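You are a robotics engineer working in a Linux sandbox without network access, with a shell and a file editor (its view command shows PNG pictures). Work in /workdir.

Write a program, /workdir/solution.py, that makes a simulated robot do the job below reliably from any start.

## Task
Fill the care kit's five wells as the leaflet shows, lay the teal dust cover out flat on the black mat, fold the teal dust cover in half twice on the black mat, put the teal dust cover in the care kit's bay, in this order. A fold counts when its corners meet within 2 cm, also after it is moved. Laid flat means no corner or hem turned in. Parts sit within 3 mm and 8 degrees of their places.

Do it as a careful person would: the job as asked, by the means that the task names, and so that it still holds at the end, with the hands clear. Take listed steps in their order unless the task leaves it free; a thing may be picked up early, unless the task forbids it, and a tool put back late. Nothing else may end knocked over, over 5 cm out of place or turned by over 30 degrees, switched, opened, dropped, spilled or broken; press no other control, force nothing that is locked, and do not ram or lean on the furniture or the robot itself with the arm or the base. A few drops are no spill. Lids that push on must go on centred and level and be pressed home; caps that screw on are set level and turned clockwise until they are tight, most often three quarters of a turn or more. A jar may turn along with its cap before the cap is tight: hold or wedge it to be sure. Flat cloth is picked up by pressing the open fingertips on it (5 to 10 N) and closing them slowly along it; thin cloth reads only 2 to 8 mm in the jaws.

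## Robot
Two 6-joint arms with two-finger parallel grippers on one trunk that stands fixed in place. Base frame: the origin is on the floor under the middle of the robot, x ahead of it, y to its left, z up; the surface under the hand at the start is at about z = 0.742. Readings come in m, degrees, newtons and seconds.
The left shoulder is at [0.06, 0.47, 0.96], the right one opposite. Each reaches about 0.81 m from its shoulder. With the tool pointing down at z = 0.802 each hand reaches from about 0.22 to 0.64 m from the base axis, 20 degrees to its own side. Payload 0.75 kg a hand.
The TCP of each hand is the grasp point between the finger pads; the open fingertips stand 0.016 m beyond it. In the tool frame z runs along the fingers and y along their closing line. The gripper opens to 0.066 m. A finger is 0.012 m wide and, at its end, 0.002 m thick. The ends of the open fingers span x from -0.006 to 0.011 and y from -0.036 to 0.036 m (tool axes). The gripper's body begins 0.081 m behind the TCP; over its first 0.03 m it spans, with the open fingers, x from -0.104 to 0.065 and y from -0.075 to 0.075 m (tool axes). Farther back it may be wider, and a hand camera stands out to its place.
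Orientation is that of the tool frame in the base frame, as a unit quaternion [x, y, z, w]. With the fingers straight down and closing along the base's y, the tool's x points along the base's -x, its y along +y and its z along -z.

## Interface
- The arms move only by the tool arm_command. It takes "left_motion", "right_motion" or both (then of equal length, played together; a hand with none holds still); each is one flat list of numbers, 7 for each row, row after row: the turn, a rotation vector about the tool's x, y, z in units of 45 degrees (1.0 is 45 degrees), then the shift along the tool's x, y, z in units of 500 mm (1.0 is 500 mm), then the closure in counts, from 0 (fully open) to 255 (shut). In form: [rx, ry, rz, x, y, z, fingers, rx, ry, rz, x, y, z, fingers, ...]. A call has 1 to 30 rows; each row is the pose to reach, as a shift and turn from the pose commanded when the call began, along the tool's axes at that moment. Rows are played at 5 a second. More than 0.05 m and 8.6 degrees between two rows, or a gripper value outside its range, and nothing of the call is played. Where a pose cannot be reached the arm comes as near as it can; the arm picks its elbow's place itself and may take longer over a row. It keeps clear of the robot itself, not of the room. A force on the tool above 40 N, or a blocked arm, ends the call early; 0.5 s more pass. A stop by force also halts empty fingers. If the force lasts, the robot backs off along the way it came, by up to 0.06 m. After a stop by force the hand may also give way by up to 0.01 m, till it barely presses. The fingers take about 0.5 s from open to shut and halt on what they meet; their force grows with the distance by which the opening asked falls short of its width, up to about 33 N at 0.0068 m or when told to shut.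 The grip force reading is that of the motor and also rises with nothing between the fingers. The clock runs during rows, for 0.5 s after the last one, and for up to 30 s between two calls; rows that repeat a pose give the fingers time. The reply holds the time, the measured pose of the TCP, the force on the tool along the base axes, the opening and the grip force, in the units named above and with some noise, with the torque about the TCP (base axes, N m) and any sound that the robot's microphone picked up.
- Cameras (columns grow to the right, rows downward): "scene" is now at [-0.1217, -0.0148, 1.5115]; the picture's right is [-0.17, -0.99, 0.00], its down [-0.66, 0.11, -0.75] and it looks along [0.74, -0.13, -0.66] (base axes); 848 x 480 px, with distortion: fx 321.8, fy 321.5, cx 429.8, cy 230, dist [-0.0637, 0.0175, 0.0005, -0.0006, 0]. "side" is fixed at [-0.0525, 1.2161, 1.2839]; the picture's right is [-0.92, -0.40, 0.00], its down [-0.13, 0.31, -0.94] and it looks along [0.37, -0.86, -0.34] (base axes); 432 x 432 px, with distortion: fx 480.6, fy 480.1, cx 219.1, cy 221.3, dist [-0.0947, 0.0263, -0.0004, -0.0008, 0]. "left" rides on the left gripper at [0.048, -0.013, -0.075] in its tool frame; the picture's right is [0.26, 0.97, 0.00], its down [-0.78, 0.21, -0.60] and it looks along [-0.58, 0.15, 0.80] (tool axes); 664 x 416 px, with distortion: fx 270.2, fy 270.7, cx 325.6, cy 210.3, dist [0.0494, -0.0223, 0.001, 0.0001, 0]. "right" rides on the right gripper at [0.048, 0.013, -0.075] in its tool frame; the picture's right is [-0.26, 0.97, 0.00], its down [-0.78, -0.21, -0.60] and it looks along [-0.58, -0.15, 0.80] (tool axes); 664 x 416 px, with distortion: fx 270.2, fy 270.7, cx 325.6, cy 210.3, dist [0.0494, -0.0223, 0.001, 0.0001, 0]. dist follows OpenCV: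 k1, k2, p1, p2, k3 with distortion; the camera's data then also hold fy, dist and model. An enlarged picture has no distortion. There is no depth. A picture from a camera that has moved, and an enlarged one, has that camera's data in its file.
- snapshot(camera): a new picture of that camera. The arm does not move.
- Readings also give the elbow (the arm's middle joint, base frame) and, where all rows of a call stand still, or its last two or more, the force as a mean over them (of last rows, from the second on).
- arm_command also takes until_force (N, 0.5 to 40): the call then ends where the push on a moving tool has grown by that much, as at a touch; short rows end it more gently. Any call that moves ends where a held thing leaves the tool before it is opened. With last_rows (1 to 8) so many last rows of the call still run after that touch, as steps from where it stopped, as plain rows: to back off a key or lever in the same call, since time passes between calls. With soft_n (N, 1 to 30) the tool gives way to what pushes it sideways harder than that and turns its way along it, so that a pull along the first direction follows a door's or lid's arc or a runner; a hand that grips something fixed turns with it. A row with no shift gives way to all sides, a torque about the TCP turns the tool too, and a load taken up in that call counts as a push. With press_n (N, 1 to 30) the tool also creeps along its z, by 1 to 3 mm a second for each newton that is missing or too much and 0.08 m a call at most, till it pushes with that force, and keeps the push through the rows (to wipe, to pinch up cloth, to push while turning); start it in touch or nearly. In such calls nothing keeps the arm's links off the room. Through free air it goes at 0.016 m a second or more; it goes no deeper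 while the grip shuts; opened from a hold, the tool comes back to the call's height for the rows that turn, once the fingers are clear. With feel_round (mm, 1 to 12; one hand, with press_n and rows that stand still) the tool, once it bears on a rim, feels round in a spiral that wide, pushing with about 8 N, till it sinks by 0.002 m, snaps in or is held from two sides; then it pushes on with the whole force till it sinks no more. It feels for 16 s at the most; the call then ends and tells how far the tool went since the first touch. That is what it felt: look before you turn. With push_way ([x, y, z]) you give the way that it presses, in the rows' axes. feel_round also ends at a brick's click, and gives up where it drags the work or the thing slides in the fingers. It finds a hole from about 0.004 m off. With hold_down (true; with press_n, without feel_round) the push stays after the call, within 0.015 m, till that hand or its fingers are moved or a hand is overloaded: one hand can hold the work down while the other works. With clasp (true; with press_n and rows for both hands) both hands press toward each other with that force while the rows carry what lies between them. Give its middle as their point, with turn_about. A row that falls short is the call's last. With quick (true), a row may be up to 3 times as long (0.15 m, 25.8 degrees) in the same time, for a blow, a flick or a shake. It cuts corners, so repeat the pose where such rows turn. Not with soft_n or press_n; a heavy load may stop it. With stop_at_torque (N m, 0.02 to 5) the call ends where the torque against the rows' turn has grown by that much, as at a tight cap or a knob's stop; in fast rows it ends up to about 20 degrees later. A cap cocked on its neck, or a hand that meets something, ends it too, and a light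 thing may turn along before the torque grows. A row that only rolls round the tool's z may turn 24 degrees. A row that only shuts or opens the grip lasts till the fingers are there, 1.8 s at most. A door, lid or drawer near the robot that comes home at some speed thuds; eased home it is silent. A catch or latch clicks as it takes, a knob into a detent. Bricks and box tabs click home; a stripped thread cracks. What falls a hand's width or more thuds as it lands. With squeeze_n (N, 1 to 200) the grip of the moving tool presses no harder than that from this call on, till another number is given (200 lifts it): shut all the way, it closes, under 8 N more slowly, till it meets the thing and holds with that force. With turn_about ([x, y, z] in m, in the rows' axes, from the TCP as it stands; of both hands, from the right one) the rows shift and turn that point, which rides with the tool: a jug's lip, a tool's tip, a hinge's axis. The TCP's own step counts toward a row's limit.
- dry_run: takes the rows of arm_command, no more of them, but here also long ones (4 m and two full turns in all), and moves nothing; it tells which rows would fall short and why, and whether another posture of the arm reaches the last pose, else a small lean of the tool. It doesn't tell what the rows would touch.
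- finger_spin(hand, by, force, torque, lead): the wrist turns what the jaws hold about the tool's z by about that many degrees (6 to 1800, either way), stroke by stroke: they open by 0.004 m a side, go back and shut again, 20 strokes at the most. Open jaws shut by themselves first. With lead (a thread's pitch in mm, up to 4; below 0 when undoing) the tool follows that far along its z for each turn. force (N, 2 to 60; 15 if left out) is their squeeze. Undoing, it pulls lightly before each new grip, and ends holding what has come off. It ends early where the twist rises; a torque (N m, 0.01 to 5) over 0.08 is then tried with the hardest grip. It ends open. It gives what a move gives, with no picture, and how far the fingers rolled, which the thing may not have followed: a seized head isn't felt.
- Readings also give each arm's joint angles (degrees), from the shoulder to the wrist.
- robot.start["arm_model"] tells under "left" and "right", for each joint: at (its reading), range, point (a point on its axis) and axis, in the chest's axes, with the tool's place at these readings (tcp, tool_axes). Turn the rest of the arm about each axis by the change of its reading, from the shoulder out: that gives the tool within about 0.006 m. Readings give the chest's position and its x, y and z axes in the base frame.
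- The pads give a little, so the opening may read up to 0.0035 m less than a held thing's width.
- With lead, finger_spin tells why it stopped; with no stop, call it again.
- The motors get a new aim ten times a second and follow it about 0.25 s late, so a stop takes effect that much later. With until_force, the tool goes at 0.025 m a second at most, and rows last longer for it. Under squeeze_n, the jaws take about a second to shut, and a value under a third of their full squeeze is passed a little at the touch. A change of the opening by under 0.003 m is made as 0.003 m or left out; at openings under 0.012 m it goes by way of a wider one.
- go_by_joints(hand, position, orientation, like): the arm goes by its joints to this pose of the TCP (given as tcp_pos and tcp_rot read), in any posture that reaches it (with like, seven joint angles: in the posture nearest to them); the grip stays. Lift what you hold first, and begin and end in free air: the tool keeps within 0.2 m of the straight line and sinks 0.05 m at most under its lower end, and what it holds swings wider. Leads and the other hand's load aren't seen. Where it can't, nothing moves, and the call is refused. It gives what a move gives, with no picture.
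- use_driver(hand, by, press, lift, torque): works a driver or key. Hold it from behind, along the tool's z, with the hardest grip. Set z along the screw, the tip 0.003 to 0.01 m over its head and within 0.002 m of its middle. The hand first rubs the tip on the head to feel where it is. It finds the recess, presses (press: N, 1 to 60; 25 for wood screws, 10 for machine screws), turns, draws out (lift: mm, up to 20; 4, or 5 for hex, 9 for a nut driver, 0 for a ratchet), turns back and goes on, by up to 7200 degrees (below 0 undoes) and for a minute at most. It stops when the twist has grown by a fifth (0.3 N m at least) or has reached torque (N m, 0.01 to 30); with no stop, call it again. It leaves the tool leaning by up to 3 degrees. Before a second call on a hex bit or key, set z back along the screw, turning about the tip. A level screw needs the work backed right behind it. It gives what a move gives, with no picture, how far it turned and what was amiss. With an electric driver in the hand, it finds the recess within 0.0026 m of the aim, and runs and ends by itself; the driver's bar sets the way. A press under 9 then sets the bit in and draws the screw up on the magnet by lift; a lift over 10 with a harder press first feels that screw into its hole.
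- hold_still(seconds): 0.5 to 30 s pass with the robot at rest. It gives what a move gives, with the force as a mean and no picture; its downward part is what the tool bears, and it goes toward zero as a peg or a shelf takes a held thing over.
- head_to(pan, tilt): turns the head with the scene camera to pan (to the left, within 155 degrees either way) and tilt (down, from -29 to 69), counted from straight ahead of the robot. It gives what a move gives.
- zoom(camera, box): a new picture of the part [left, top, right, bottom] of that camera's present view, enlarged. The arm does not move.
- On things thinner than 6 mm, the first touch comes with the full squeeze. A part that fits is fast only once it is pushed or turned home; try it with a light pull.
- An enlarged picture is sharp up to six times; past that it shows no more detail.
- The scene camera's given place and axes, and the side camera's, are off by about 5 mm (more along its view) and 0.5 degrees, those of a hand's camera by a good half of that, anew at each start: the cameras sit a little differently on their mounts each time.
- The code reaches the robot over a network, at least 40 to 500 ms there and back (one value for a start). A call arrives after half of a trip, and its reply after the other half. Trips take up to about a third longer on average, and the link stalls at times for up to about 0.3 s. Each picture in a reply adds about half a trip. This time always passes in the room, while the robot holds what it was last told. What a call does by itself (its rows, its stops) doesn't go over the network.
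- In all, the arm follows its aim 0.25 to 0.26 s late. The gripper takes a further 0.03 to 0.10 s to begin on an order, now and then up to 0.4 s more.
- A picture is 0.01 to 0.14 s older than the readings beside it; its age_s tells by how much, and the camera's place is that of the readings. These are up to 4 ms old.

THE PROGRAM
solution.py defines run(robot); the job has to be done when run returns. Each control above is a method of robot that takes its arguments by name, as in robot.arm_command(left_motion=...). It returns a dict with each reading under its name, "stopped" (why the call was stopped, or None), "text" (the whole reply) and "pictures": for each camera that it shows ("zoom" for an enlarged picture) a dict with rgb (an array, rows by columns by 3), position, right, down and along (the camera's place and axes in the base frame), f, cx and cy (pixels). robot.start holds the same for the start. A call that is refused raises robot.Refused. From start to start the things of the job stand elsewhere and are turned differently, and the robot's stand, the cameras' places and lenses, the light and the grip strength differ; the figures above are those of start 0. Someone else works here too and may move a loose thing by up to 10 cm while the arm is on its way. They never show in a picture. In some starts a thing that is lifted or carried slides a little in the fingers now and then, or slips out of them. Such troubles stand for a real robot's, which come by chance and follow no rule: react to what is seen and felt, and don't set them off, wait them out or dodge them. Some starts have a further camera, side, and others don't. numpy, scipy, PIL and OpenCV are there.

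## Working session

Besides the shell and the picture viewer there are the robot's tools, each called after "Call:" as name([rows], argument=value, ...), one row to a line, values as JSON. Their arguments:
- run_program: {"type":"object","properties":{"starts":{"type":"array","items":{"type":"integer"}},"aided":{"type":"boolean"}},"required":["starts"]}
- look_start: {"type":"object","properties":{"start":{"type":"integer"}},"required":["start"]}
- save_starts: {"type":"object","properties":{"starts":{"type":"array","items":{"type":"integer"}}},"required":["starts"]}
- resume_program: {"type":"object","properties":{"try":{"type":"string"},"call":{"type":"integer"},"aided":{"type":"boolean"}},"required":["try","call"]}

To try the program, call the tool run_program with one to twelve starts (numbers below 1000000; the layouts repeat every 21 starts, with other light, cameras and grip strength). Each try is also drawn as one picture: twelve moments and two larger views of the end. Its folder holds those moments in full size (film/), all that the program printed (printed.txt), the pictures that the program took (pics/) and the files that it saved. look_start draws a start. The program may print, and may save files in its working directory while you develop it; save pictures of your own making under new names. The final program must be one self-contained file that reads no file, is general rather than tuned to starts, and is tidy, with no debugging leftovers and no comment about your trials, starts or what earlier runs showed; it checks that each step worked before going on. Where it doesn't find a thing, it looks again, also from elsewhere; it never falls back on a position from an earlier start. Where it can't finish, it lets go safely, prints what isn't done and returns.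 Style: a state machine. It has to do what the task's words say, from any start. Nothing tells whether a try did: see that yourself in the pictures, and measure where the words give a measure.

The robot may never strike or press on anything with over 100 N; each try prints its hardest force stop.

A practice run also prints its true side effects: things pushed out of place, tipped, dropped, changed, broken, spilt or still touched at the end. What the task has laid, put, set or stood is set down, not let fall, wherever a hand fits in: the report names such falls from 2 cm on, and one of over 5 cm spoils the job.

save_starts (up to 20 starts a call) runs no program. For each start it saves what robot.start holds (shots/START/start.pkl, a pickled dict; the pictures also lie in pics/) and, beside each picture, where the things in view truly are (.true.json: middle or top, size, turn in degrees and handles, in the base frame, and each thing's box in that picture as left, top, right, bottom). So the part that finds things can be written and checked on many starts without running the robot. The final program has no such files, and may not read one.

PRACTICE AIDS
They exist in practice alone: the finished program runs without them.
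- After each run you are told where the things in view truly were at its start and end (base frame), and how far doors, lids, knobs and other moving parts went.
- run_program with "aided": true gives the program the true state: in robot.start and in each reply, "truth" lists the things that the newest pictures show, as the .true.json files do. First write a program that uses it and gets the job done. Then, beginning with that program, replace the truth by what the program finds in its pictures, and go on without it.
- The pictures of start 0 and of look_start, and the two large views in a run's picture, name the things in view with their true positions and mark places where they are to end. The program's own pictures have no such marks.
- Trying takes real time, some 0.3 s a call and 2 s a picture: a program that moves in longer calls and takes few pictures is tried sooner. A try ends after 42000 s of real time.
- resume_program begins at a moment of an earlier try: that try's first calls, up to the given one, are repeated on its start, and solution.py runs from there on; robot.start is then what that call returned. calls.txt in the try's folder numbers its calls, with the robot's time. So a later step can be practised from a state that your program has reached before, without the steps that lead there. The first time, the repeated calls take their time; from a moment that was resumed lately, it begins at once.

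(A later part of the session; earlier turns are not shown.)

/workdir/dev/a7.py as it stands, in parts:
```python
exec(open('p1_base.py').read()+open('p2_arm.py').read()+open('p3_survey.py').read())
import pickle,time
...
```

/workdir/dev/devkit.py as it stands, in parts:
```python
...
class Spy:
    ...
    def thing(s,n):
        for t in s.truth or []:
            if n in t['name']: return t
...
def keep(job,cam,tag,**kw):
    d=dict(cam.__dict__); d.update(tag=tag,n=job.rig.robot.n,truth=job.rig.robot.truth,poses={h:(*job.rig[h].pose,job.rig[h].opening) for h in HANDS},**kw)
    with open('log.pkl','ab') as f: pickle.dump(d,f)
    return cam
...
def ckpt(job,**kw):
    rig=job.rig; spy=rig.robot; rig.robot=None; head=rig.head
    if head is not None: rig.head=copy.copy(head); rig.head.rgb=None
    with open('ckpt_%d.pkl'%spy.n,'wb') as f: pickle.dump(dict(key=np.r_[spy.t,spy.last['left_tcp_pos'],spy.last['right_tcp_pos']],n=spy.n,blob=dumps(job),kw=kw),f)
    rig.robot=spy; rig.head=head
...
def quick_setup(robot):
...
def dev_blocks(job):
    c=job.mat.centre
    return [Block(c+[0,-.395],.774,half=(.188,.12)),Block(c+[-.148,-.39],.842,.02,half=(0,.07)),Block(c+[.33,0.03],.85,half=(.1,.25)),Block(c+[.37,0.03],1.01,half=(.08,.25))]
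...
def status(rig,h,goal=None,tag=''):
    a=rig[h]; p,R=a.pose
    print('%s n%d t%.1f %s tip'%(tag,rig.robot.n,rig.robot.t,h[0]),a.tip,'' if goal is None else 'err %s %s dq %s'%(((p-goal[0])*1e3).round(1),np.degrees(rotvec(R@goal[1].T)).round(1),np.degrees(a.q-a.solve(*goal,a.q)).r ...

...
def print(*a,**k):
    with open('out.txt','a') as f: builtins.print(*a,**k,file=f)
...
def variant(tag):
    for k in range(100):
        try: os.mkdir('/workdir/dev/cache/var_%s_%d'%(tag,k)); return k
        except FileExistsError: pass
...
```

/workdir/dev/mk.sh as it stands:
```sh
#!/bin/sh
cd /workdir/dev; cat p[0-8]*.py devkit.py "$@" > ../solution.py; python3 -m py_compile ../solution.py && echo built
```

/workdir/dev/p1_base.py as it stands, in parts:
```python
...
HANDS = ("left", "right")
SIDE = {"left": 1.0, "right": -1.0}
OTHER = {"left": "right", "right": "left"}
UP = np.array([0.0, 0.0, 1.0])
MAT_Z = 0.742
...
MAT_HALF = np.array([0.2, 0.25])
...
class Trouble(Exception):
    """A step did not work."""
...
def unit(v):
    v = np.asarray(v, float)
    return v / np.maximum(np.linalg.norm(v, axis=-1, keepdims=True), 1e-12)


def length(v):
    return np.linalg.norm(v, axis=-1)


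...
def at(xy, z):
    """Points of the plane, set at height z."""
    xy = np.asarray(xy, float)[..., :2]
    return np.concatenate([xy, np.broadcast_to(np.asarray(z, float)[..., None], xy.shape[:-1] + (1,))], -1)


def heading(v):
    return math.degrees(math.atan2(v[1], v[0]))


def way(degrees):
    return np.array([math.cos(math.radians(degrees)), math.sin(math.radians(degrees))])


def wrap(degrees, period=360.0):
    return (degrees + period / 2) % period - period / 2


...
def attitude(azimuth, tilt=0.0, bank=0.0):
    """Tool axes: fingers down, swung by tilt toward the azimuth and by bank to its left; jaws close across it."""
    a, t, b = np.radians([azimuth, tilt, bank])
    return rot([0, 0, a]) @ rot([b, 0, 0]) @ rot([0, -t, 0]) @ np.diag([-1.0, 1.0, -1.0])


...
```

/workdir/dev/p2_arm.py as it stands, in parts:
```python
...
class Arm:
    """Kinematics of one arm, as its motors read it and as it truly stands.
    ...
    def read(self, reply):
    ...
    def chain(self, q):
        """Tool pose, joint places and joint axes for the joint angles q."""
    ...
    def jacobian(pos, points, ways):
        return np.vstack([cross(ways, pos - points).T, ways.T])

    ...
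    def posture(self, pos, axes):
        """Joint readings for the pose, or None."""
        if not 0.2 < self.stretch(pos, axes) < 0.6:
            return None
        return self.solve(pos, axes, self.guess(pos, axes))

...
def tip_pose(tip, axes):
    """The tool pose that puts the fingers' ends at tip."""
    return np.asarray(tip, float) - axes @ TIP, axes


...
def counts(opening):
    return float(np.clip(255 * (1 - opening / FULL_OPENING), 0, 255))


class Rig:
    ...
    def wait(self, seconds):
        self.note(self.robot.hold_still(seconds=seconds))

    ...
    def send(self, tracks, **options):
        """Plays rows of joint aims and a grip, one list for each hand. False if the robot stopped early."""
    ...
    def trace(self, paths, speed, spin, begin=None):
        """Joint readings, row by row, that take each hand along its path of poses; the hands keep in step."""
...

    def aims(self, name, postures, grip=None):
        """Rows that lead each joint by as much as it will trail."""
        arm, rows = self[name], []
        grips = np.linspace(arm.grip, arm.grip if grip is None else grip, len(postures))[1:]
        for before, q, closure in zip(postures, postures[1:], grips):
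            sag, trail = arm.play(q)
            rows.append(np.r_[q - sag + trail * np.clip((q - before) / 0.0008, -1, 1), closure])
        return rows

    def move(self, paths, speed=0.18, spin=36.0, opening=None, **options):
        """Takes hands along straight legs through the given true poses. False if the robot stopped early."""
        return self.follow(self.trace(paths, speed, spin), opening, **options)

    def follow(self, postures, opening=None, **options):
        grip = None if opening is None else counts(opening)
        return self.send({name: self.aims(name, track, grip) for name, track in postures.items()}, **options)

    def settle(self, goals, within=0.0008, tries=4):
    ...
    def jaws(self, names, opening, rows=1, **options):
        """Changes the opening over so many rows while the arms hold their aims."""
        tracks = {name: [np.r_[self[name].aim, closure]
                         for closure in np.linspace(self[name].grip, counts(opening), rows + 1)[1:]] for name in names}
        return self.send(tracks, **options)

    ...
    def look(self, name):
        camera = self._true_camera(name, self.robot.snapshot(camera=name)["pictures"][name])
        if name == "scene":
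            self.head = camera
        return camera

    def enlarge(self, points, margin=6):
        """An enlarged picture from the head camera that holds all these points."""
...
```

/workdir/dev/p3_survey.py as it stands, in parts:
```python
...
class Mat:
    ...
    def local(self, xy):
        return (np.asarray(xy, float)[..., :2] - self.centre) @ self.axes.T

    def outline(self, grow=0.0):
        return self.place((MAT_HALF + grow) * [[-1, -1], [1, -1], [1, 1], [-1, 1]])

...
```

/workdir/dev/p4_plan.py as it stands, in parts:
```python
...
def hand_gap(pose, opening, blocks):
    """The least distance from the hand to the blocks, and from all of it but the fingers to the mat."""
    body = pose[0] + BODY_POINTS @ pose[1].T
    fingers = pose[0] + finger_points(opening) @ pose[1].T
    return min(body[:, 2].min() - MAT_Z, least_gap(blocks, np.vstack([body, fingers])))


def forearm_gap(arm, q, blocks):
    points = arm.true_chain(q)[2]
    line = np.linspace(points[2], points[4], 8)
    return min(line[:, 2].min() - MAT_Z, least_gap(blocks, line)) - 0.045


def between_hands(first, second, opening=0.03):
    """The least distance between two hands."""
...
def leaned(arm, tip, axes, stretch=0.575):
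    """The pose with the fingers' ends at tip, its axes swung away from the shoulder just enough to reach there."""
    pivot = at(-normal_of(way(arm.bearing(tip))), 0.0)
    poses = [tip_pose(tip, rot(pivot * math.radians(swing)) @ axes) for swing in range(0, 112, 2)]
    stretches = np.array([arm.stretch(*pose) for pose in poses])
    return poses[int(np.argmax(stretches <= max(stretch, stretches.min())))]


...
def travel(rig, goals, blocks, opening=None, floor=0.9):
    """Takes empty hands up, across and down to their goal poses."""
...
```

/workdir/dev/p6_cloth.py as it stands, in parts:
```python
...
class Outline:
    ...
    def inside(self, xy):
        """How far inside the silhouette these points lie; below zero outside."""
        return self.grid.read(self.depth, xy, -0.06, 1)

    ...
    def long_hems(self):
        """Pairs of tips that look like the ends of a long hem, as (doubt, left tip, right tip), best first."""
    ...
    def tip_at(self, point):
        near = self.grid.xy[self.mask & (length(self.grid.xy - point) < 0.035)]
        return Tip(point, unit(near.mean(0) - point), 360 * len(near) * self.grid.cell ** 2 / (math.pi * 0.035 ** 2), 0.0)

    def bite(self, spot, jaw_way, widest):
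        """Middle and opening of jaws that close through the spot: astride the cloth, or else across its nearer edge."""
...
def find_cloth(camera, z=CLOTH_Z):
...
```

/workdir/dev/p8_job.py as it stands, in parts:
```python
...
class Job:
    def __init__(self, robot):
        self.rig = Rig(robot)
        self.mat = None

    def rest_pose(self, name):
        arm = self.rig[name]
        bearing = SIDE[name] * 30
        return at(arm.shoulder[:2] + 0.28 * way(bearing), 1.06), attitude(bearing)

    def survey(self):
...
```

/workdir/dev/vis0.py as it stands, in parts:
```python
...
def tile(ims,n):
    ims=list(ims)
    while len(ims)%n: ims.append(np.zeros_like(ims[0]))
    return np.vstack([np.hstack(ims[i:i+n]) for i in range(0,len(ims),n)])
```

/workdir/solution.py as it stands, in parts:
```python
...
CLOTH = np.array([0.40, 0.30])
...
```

View /workdir/pics/a.png

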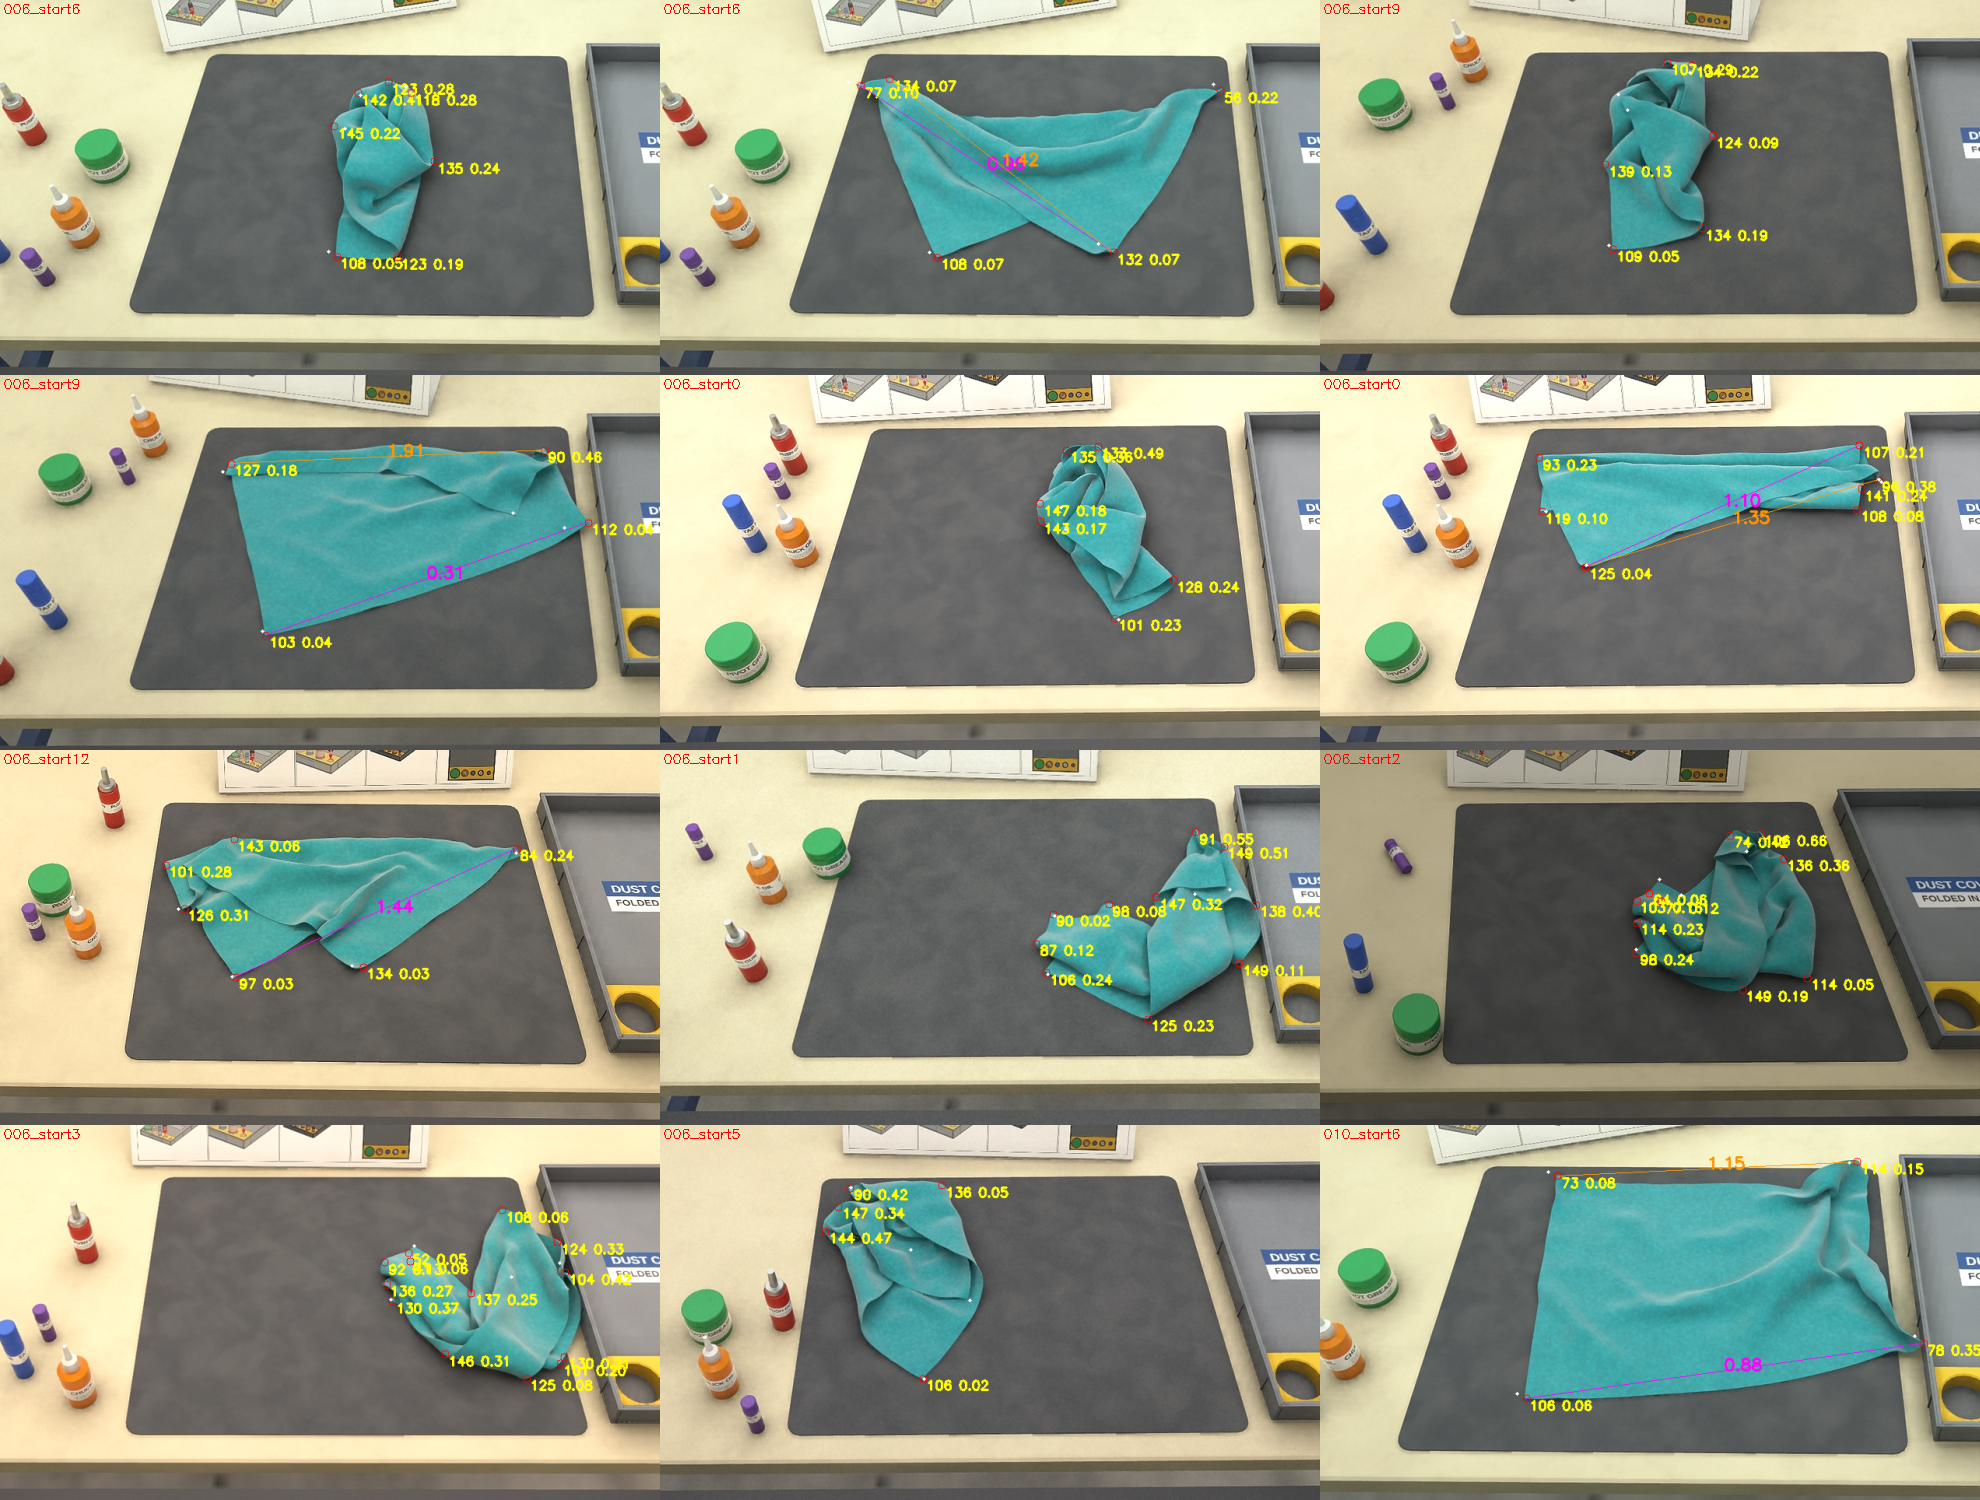

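```bash
cd /workdir/dev; cat > p7_pinch.py <<'E'

# ---------------------------------------------------------------- handling the cloth

STIFFNESS = np.array([340.0, 340.0, 340.0, 100.0, 100.0, 100.0])  # N m a radian, for each joint
PARAMS = dict(style="across", closing="rows", force=4.0)

Pinch = collections.namedtuple("Pinch", "cost point axes opening floor")


class Slip(Trouble):
    """What a hand held has left it."""


def azimuth_of(axes):
    return heading(axes[:, 1]) - 90


def upright(arm, tip, azimuth):
    """The pose with the fingers' ends at tip, as upright as the reach and as near the azimuth as the wrist allows."""
    bearing = arm.bearing(tip)
    return leaned(arm, np.asarray(tip, float), attitude(bearing + np.clip(wrap(azimuth - bearing), -120, 120)))


def plan_pinch(arm, outline, spot, jaw_way, blocks, widest=0.04, weight=1.0, thickness=0.002):
    """The best way for this arm to pinch the cloth at the spot, with jaws closing about along jaw_way; or None."""
    options, bearing = [], arm.bearing(spot)
    for off, back in itertools.product(range(-60, 61, 10), (0, 180)):
        azimuth = jaw_way + off - 90 + back
        swing = wrap(azimuth - bearing)
        if abs(swing) < 125:
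            point, opening = outline.bite(spot, jaw_way + off, widest)
            for tilt in (-28, -20, -10, 0, 10, 20, 28, 34, 40):
                stretch = arm.stretch(*tip_pose(at(point, MAT_Z), attitude(azimuth, tilt)))
                if 0.24 < stretch < 0.59:
                    cost = weight * (off / 20) ** 2 + (tilt / 25) ** 2 + (swing / 80) ** 2 + max(0, stretch - 0.57) * 80
                    options.append((cost, point, azimuth, tilt, opening))
    for cost, point, azimuth, tilt, opening in sorted(options, key=lambda option: option[0]):
        under = outline.inside(point + np.outer([1, -1], way(azimuth + 90)) * opening / 2) > 0
        rise = (thickness - 0.002) * (int(under[0]) - int(under[1]))
        axes = attitude(azimuth, tilt, math.degrees(rise / opening))
        floor = MAT_Z + under.mean() * (thickness - 0.001) + 0.005 * abs(axes[2, 0])
        pose = tip_pose(at(point, floor), axes)
        if hand_gap(pose, opening, blocks) > 0.005:
            q = arm.posture(*pose)
            if q is not None and abs(q[5]) < 2.6 and abs(q[4]) > 0.3 and forearm_gap(arm, q, blocks) > 0.01:
                return Pinch(cost, point, axes, opening, floor)
    return None


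def plan_tip_pinch(arm, outline, tip, blocks):
    """A pinch astride a pointed tip, or across the edge of a blunt one."""
    pointed = tip.angle < 118
    spot = tip.point + tip.inward * (0.022 if tip.angle < 85 else 0.016)
    return plan_pinch(arm, outline, spot, heading(tip.inward) + 90 * pointed, blocks, weight=1.0 if pointed else 0.3)


def holds(arm):
    return arm.grip > 250 and arm.opening > 0.0003


def pinch(rig, pinches, blocks):
    """Presses the open fingertips down, closes them slowly and lifts a little; returns the hands that hold cloth."""
    def poses(rise):
        return {name: tip_pose(at(plan.point, plan.floor + rise), plan.axes) for name, plan in pinches.items()}

    travel(rig, poses(0.035), blocks, {name: plan.opening for name, plan in pinches.items()})
    hook("hover", rig, pinches)
    descent = rig.trace({name: [pose] for name, pose in poses(0.0).items()}, 0.035, 36)
    tracks, pushes = {}, {}
    for name, postures in descent.items():
        pos, _, points, ways = rig[name].chain(postures[-1])
        pushes[name] = np.r_[-PARAMS["force"] * Arm.jacobian(pos, points, ways)[2] / STIFFNESS, 0]
        tracks[name] = rig.aims(name, postures)
        tracks[name].append(tracks[name][-1] + pushes[name])
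    rig.send(tracks)
    hook("down", rig, pinches)
    for _ in range(4):
        widest = max(rig[name].opening for name in pinches)
        shares = np.linspace(0, 1, 1 + math.ceil(widest / (0.02 if PARAMS["closing"] == "rows" else 0.004)))[1:]
        rows = {name: [np.r_[(tracks[name][-1] - (PARAMS["closing"] != "rows") * 0.7 * share * pushes[name])[:6],
                             counts(rig[name].opening * (1 - share))] for share in shares] for name in pinches}
        if rig.send(rows):
            break
    hook("shut", rig, pinches)
    for _ in range(3):
        if rig.move({name: [pose] for name, pose in poses(0.035).items()}, speed=0.05, opening=0.0):
            break
    hook("lift", rig, pinches)
    return [name for name in pinches if holds(rig[name])]


def carry(rig, paths, speed=0.13):
    """Moves hands that hold something, and goes on after a stop as long as they still hold it."""
    postures = rig.trace(paths, speed, 36)
    for _ in range(4):
        arrived = rig.follow(postures)
        if not all(holds(rig[name]) for name in paths):
            raise Slip("the load slipped out of the fingers")
        if arrived:
            return
        done = int(np.argmin(sum(length(np.array(track) - rig[name].q) for name, track in postures.items())))
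        postures = {name: [rig[name].q] + track[min(done + 1, len(track) - 1):] for name, track in postures.items()}
    raise Trouble(f"the hand keeps being stopped: {rig.stopped}")


def let_go(rig, aways, opening=0.024):
    """Opens the jaws, drawing each hand away from the cloth in the given direction, and lifts them clear."""
    starts = {name: (rig[name].tip, rig[name].pose[1]) for name in aways}
    rig.jaws(aways, opening)
    rig.move({name: [leaned(rig[name], tip + at(aways[name] * out, up), axes, 0.59) for out, up in ((0.012, 0.012), (0.02, 0.06))]
              for name, (tip, axes) in starts.items()}, speed=0.08)
E
python3 - <<'E'
s=open('p2_arm.py').read()
s=s.replace('''        grip = None if opening is None else counts(opening)
        return self.send({name: self.aims(name, track, grip) for name, track in postures.items()}, **options)
''','''        openings = opening if isinstance(opening, dict) else dict.fromkeys(postures, opening)
        return self.send({name: self.aims(name, track, openings[name]) for name, track in postures.items()}, **options)
''')
s=s.replace('''    def aims(self, name, postures, grip=None):''','''    def aims(self, name, postures, opening=None):''')
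s=s.replace('''np.linspace(arm.grip, arm.grip if grip is None else grip, len(postures))[1:]''','''np.linspace(arm.grip, arm.grip if opening is None else counts(opening), len(postures))[1:]''')
open('p2_arm.py','w').write(s)
s=open('p8_job.py').read()
s=s.replace('''        self.mat = None
''','''        self.mat = None
        self.blocks = []
        self.holder = None
        self.lays = 0
        self.cloth = None
        self.missed = []
''')
s+='''
    def park(self, names=HANDS):
        away = [name for name in names if length(self.rig[name].pose[0] - self.rest_pose(name)[0]) > 0.04]
        if away:
            travel(self.rig, {name: self.rest_pose(name) for name in away}, self.blocks)

    # ------------------------------------------------------------ spreading the cloth

    def see_cloth(self, tag):
        for grow in ((0.04, 0.08), (0.2, 0.45)):
            camera = self.rig.enlarge(at(self.mat.place((MAT_HALF + grow) * [[-1, -1], [1, -1], [1, 1], [-1, 1]]), MAT_Z))
            self.cloth = find_cloth(camera)
            hook("see", self, camera, tag)
            if self.cloth is not None and (self.holder or not self.cloth.cut_off):
                break
        if self.cloth is None:
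            raise Trouble("the dust cover is not in sight")
        return self.cloth

    def lies_flat(self, cloth):
        corners = cloth.corners()
        sides = length(corners - np.roll(corners, -1, 0)) - np.tile(CLOTH, 2)
        print("flat?", round(cloth.area / CLOTH.prod(), 3), sides.round(3), abs(self.mat.local(corners)).max(0).round(3))
        return cloth.area > 0.95 * CLOTH.prod() and abs(sides).max() < 0.02 and (abs(self.mat.local(corners)) < MAT_HALF).all()

    def inspect(self):
        self.holder = None
        self.park()
        cloth = self.see_cloth("inspect")
        if self.lies_flat(cloth):
            print("the dust cover lies flat")
            return "fold_once"
        hems = cloth.long_hems()
        print("hems", [round(hem[0], 2) for hem in hems])
        for doubt, *tips in hems:
            if doubt < 1.5 and self.lays < 4:
                pinches = self.plan_pair(cloth, tips)
                if pinches:
                    self.lays += 1
                    return "lay_flat" if self.take(pinches) else "inspect"
        self.lays = 0
        return "pick_up"

    def plan_pair(self, cloth, tips):
        """Pinches for the left and the right hand at these two tips, or None."""
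        pinches = {}
        for name, tip in zip(HANDS, tips):
            if PARAMS["style"] == "perp" and 85 < tip.angle < 118:
                pinches[name] = plan_pinch(self.rig[name], cloth, tip.point + 0.018 * tip.inward,
                                           heading(tips[0].point - tips[1].point) + 90, self.blocks, 0.032)
            else:
                pinches[name] = plan_tip_pinch(self.rig[name], cloth, tip, self.blocks)
        if None in pinches.values():
            return None
        gap = between_hands(*(tip_pose(at(plan.point, plan.floor), plan.axes) for plan in pinches.values()))
        return pinches if gap > 0.02 else None

    def take(self, pinches):
        """Pinches the cloth; unless every hand gets hold of it, they all put it down again."""
        if len(pinch(self.rig, pinches, self.blocks)) == len(pinches):
            self.missed = []
            return True
        print("a pinch missed the dust cover")
        self.missed += [plan.point for plan in pinches.values()]
        self.put_down(pinches)
        return False

    def put_down(self, names):
        rig = self.rig
        held = [name for name in names if holds(rig[name])]
        if held:
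            rig.move({name: [leaned(rig[name], at(rig[name].tip, MAT_Z + 0.012), rig[name].pose[1], 0.585)] for name in held}, 0.1)
        let_go(rig, dict.fromkeys(names, np.zeros(2)))

    def pick_up(self):
        """Takes the tip that looks most like a corner."""
        cloth, options = self.cloth, []
        for tip, name in itertools.product(cloth.tips, HANDS):
            plan = plan_tip_pinch(self.rig[name], cloth, tip, self.blocks)
            if plan:
                missed = sum(length(point - plan.point) < 0.03 for point in self.missed)
                options.append((max(tip.angle, 100) / 20 + 10 * tip.clutter + 0.3 * plan.cost + missed, name, plan))
        if not options:
            raise Trouble("no hand can pinch the dust cover where it lies")
        _, name, plan = min(options, key=lambda option: option[0])
        if not self.take({name: plan}):
            return "inspect"
        self.holder = name
        return "trail"

    def trail(self):
        """Lets the cloth hang from one hand and trails it over the mat: what hung lowest is a corner."""
        rig, name = self.rig, self.holder
        arm, side, middle = rig[name], SIDE[name], self.mat.centre
        spot, direction = np.array([middle[0] - 0.1, np.clip(-0.16 * side, middle[1] - 0.17, middle[1] + 0.17)]), way(72 * side)
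        azimuth, tip = azimuth_of(arm.pose[1]), arm.tip
        carry(rig, {name: [upright(arm, tip + 0.12 * UP, azimuth), upright(arm, at((tip[:2] + spot) / 2, 1.1), azimuth),
                           upright(arm, at(spot, 1.27), arm.bearing(spot))]}, 0.18)
        rig.wait(1.0)
        carry(rig, {name: [upright(arm, at(spot + direction * out, z), arm.bearing(spot))
                           for out, z in ((0.1, 1.2), (0.22, 1.09), (0.33, 0.99), (0.44, 0.95))]})
        self.direction = direction
        return "take_tail"

    def tail_of(self, cloth):
        tip = min(cloth.tips, key=lambda tip: tip.point @ self.direction)
        outermost = cloth.points[np.argmin(cloth.points @ self.direction)]
        return tip if (tip.point - outermost) @ self.direction < 0.015 else cloth.tip_at(outermost)

    def take_tail(self):
        rig, name, other = self.rig, self.holder, OTHER[self.holder]
        cloth = self.see_cloth("tail")
        tail = self.tail_of(cloth)
        reach = length(at(tail.point, MAT_Z) - rig[name].tip)
        print("tail", tail, "reach", reach)
        if reach > 0.455:
            for _ in range(3):
                plan = plan_tip_pinch(rig[other], cloth, tail, self.blocks)
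                if plan is None:
                    break
                if pinch(rig, {other: plan}, self.blocks):
                    return "lay_diagonal"
                let_go(rig, {other: -self.direction})
                self.park([other])
                cloth = self.see_cloth("tail")
                tail = self.tail_of(cloth)
        self.heap(tail.point + self.direction * min(0.28, 0.7 * reach))
        for _ in range(3):
            self.park()
            cloth = self.see_cloth("tail2")
            tail = self.tail_of(cloth)
            plans = [(plan_tip_pinch(rig[hand], cloth, tail, self.blocks), hand) for hand in HANDS]
            plans = sorted((option for option in plans if option[0]), key=lambda option: option[0].cost)
            if not plans:
                break
            if self.take({plans[0][1]: plans[0][0]}):
                self.holder = plans[0][1]
                return "trail"
        return "inspect"

    def heap(self, place):
        """Sets what the holding hand has down on the mat."""
        name, self.holder = self.holder, None
        arm = self.rig[name]
        place = self.mat.place(np.clip(self.mat.local(place), 0.07 - MAT_HALF, MAT_HALF - 0.07))
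        carry(self.rig, {name: [upright(arm, at(place, MAT_Z + 0.04), azimuth_of(arm.pose[1]))]}, 0.16)
        let_go(self.rig, {name: np.zeros(2)}, 0.04)

    def carry_pair(self, steps, azimuths, speed=0.13):
        """Both hands, level with each other, through steps of (x, y, z, distance between them)."""
        carry(self.rig, {name: [upright(self.rig[name], [x, y + SIDE[name] * apart / 2, z], azimuths[name])
                                for x, y, z, apart in steps] for name in HANDS}, speed)

    def lay_diagonal(self):
        """Held by two opposite corners, the cloth lands as two triangles, with a long hem on top."""
        rig, (x, y) = self.rig, self.mat.centre + [0, 0.02]
        azimuths = {name: -45 * SIDE[name] for name in HANDS}
        middle = (rig["left"].tip + rig["right"].tip) / 2
        self.carry_pair([(x - 0.06, (middle[1] + y) / 2, 1.0, 0.38), (x - 0.12, y, 1.05, 0.44), (x - 0.2, y, 1.03, 0.475)], azimuths)
        rig.wait(0.7)
        self.carry_pair([(x - 0.19, y, 0.99, 0.475), (x + 0.04, y, 0.78, 0.475), (x + 0.09, y, 0.76, 0.475),
                         (x + 0.1, y, 0.752, 0.475)], azimuths, 0.11)
        let_go(rig, {name: way(45 * SIDE[name]) for name in HANDS})
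        return "inspect"

    def lay_flat(self):
        """Held by the ends of a long hem, the cloth hangs open and is drawn out over the mat."""
        rig, (x, y) = self.rig, self.mat.centre - [0, 0.015 * np.sign(self.mat.centre[1]) - 0.005]
        between = rig["left"].tip - rig["right"].tip
        azimuths = {name: azimuth_of(rig[name].pose[1]) + 90 - heading(between) for name in HANDS}
        middle, apart = rig["right"].tip + between / 2, CLOTH[1] - 0.024
        self.carry_pair([(middle[0] / 2 + 0.19, (middle[1] + y) / 2, 0.98, min(length(between), apart)),
                         (x - 0.13, y, 1.09, apart), (x - 0.21, y, 1.07, apart)], azimuths)
        rig.wait(0.7)
        hook("hung", self)
        self.carry_pair([(x - 0.19, y, 1.03, apart), (x + 0.03, y, 0.815, apart), (x + 0.085, y, 0.772, apart),
                         (x + 0.11, y, 0.756, apart + 0.004), (x + 0.118, y, 0.75, apart + 0.006)], azimuths, 0.1)
        let_go(rig, {name: way(30 * SIDE[name]) for name in HANDS})
        return "inspect"

    # ------------------------------------------------------------ folding and stowing

    def fold_path(self, name, plan, goal, height):
        """Poses that take a pinched edge over to the goal without dragging the layer below."""
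        span, azimuth = length(goal - plan.point), azimuth_of(plan.axes)
        return [upright(self.rig[name], at(plan.point + share * (goal - plan.point), MAT_Z + max(rise * span, height)), azimuth)
                for share, rise in ((0.14, 0.17), (0.4, 0.38), (0.6, 0.38), (0.9, 0.11), (1.0, 0.0))]

    def fold_once(self):
        """Both hands bring the far corners onto the near ones."""
        rig, cloth = self.rig, self.cloth
        near_left, far_left, far_right, near_right = (cloth.tip_at(corner) for corner in cloth.corners())
        pinches = self.plan_pair(cloth, (far_left, far_right))
        if pinches is None or not self.take(pinches):
            return "inspect"
        goals = {name: tip.point + 0.014 * tip.inward for name, tip in zip(HANDS, (near_left, near_right))}
        carry(rig, {name: self.fold_path(name, pinches[name], goals[name], 0.012) for name in HANDS}, 0.09)
        hook("folded", self, goals)
        let_go(rig, {name: way(180 - 30 * SIDE[name]) for name in HANDS})
        self.park()
        self.see_cloth("fold1")
        return "fold_twice"

    def fold_twice(self):
        """One hand brings the middle of one end of the strip onto the other end."""
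        rig, cloth = self.rig, self.cloth
        name = "left" if self.mat.centre[1] > 0 else "right"
        box = cloth.box()
        ends = [box[:2].mean(0), box[2:].mean(0)][::int(SIDE[name])]
        along = unit(ends[1] - ends[0])
        plan = plan_pinch(rig[name], cloth, ends[0] + 0.018 * along, heading(along), self.blocks, 0.044, thickness=0.004)
        if plan is None or not self.take({name: plan}):
            return None
        goal = ends[1] - 0.015 * along
        carry(rig, {name: self.fold_path(name, plan, goal, 0.016)}, 0.09)
        hook("folded", self, {name: goal})
        let_go(rig, {name: along}, 0.03)
        self.park()
        self.see_cloth("fold2")
        self.direction = along
        return "stow"

    def stow(self):
        """The right hand takes all layers by their free end and draws the packet out in the bay."""
        rig, cloth, arm = self.rig, self.cloth, self.rig["right"]
        box = cloth.box()
        ends = sorted([box[:2].mean(0), box[2:].mean(0)], key=lambda end: -end @ self.direction)
        along = unit(ends[1] - ends[0])
        plan = plan_pinch(arm, cloth, ends[0] + 0.02 * along, heading(along), self.blocks, 0.055, thickness=0.008)
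        if plan is None or not self.take({"right": plan}):
            return None
        x, y = self.bay
        azimuth = azimuth_of(plan.axes)
        turned = azimuth + wrap(-heading(along), 180)
        turned += 180 * (wrap(turned - 10) < -90) * (abs(turned + 180 - azimuth) < 120)
        carry(rig, {"right": [upright(arm, at(plan.point + 0.08 * along, 0.86), azimuth),
                              upright(arm, at(plan.point + 0.16 * along, 1.0), azimuth),
                              upright(arm, [x - 0.04, y + 0.15, 1.02], (azimuth + turned) / 2),
                              upright(arm, [x - 0.1, y, 1.0], turned)]}, 0.11)
        rig.wait(1.0)
        carry(rig, {"right": [upright(arm, [x + ahead, y, z], turned)
                              for ahead, z in ((-0.09, 0.96), (0.06, 0.8), (0.095, 0.772), (0.11, 0.762))]}, 0.09)
        let_go(rig, {"right": np.zeros(2)}, 0.035)
        self.park()
        hook("bay", self)
        return None

    def recover(self):
        """After a slip: sets down what a hand still holds, and looks afresh."""
        held = [name for name in HANDS if holds(self.rig[name])]
        if len(held) == 1:
            self.holder = held[0]
            let_go(self.rig, {OTHER[held[0]]: np.zeros(2)})
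            self.park([OTHER[held[0]]])
            return "trail"
        self.put_down(HANDS)
        return "inspect"
'''
open('p8_job.py','w').write(s)
E
cat >> devkit.py <<'E'
def corners_txt(spy):
    t=spy.thing('cover')
    if t is None: return None
    C=np.array(t['own_corners']); return 'open %.2f top %.3f %s sides %s diag %s'%(t['lies_open'],t['top_z'],C.tolist(),length(C-np.roll(C,-1,0)).round(3),length(C[:2]-C[2:]).round(3))
PICS={'hover':False,'down':True,'lift':True}
def hook(kind,*a):
    if kind in('hover','down','shut','lift'):
        rig,P=a
        for h,p in P.items():
            if kind=='hover': print('  PINCH',h,'cost %.2f'%p.cost,p.point,'w %.3f floor %.4f az %.0f'%(p.opening,p.floor,azimuth_of(p.axes)))
            else: status(rig,h,None,'  '+kind)
            if PICS.get(kind): keep(JOB,rig.look(h),kind+h[0],plan=tuple(p))
    elif kind=='see':
        job,cam,tag=a; keep(job,cam,tag); print('SEE',tag,job.rig.robot.n,corners_txt(job.rig.robot),'area',job.cloth and round(job.cloth.area,4))
    elif kind=='hung':
        job=a[0]; y=job.mat.centre[1]; keep(job,job.rig.enlarge(np.array([[.27,y-.28,1.09],[.27,y+.28,1.09],[.27,y,.74]])),'hung'); print('HUNG',corners_txt(job.rig.robot),[job.rig[h].opening for h in HANDS])
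    elif kind=='folded':
        job,goals=a
        for h in goals: status(job.rig,h,None,'  folded goal %s'%goals[h]); keep(job,job.rig.look(h),'folded'+h[0])
        print('  ',corners_txt(job.rig.robot))
    elif kind=='bay':
        job=a[0]; x,y=job.bay; keep(job,job.rig.enlarge(at([[x-.25,y-.16],[x-.25,y+.16],[x+.2,y-.16],[x+.2,y+.16]],MAT_Z)),'bay'); print('BAY',corners_txt(job.rig.robot))
def drive(job,state,limit):
    global JOB; JOB=job; spy=job.rig.robot
    while state and spy.t<limit:
        print('== STATE',state,spy.n,'t %.0f'%spy.t); ckpt(job,state=state)
        try: state=getattr(job,state)()
        except Slip as e: print('SLIP',e); state='recover'
        except Trouble as e: print('TROUBLE',e); state='recover' if state!='recover' else None
    print('== END',state,spy.n,spy.t); ckpt(job,state=state)
E
cat > exp6.py <<'E'
def run(robot):
    t0=time.time(); spy,job,rig=quick_setup(robot); job.blocks=dev_blocks(job); job.bay=job.mat.centre+[.035,-.395]
    V=variant('e6'); PARAMS.update(style=['across','perp'][V%2],closing=['rows','shift'][V//2%2]); print(PARAMS)
    try: drive(job,'inspect',spy.t+420)
    except Exception:
        import traceback; print(traceback.format_exc())
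    print(time.time()-t0)
E
./mk.sh exp6.py; sed -n 1,60p lib0.py | head -5; ls cache
```

```text
built
import numpy as np, time, pickle, math
from scipy.spatial.transform import Rotation as Rot
np.set_printoptions(precision=4,suppress=True,linewidth=200)
SH={'left':np.array([0.06,0.47,0.96]),'right':np.array([0.06,-0.47,0.96])}
DOWN=np.diag([-1.,1,-1])
cal_321.8_429.8_230.0.pkl
cal_330.3_429.8_230.0.pkl
cal_334.7_429.8_230.0.pkl
cal_341.1_429.8_230.0.pkl
cal_365.8_429.8_230.0.pkl
cal_382.4_429.8_230.0.pkl
cal_396.1_429.8_230.0.pkl
cal_440.9_429.8_230.0.pkl
var_e4_0
var_e4_1
```

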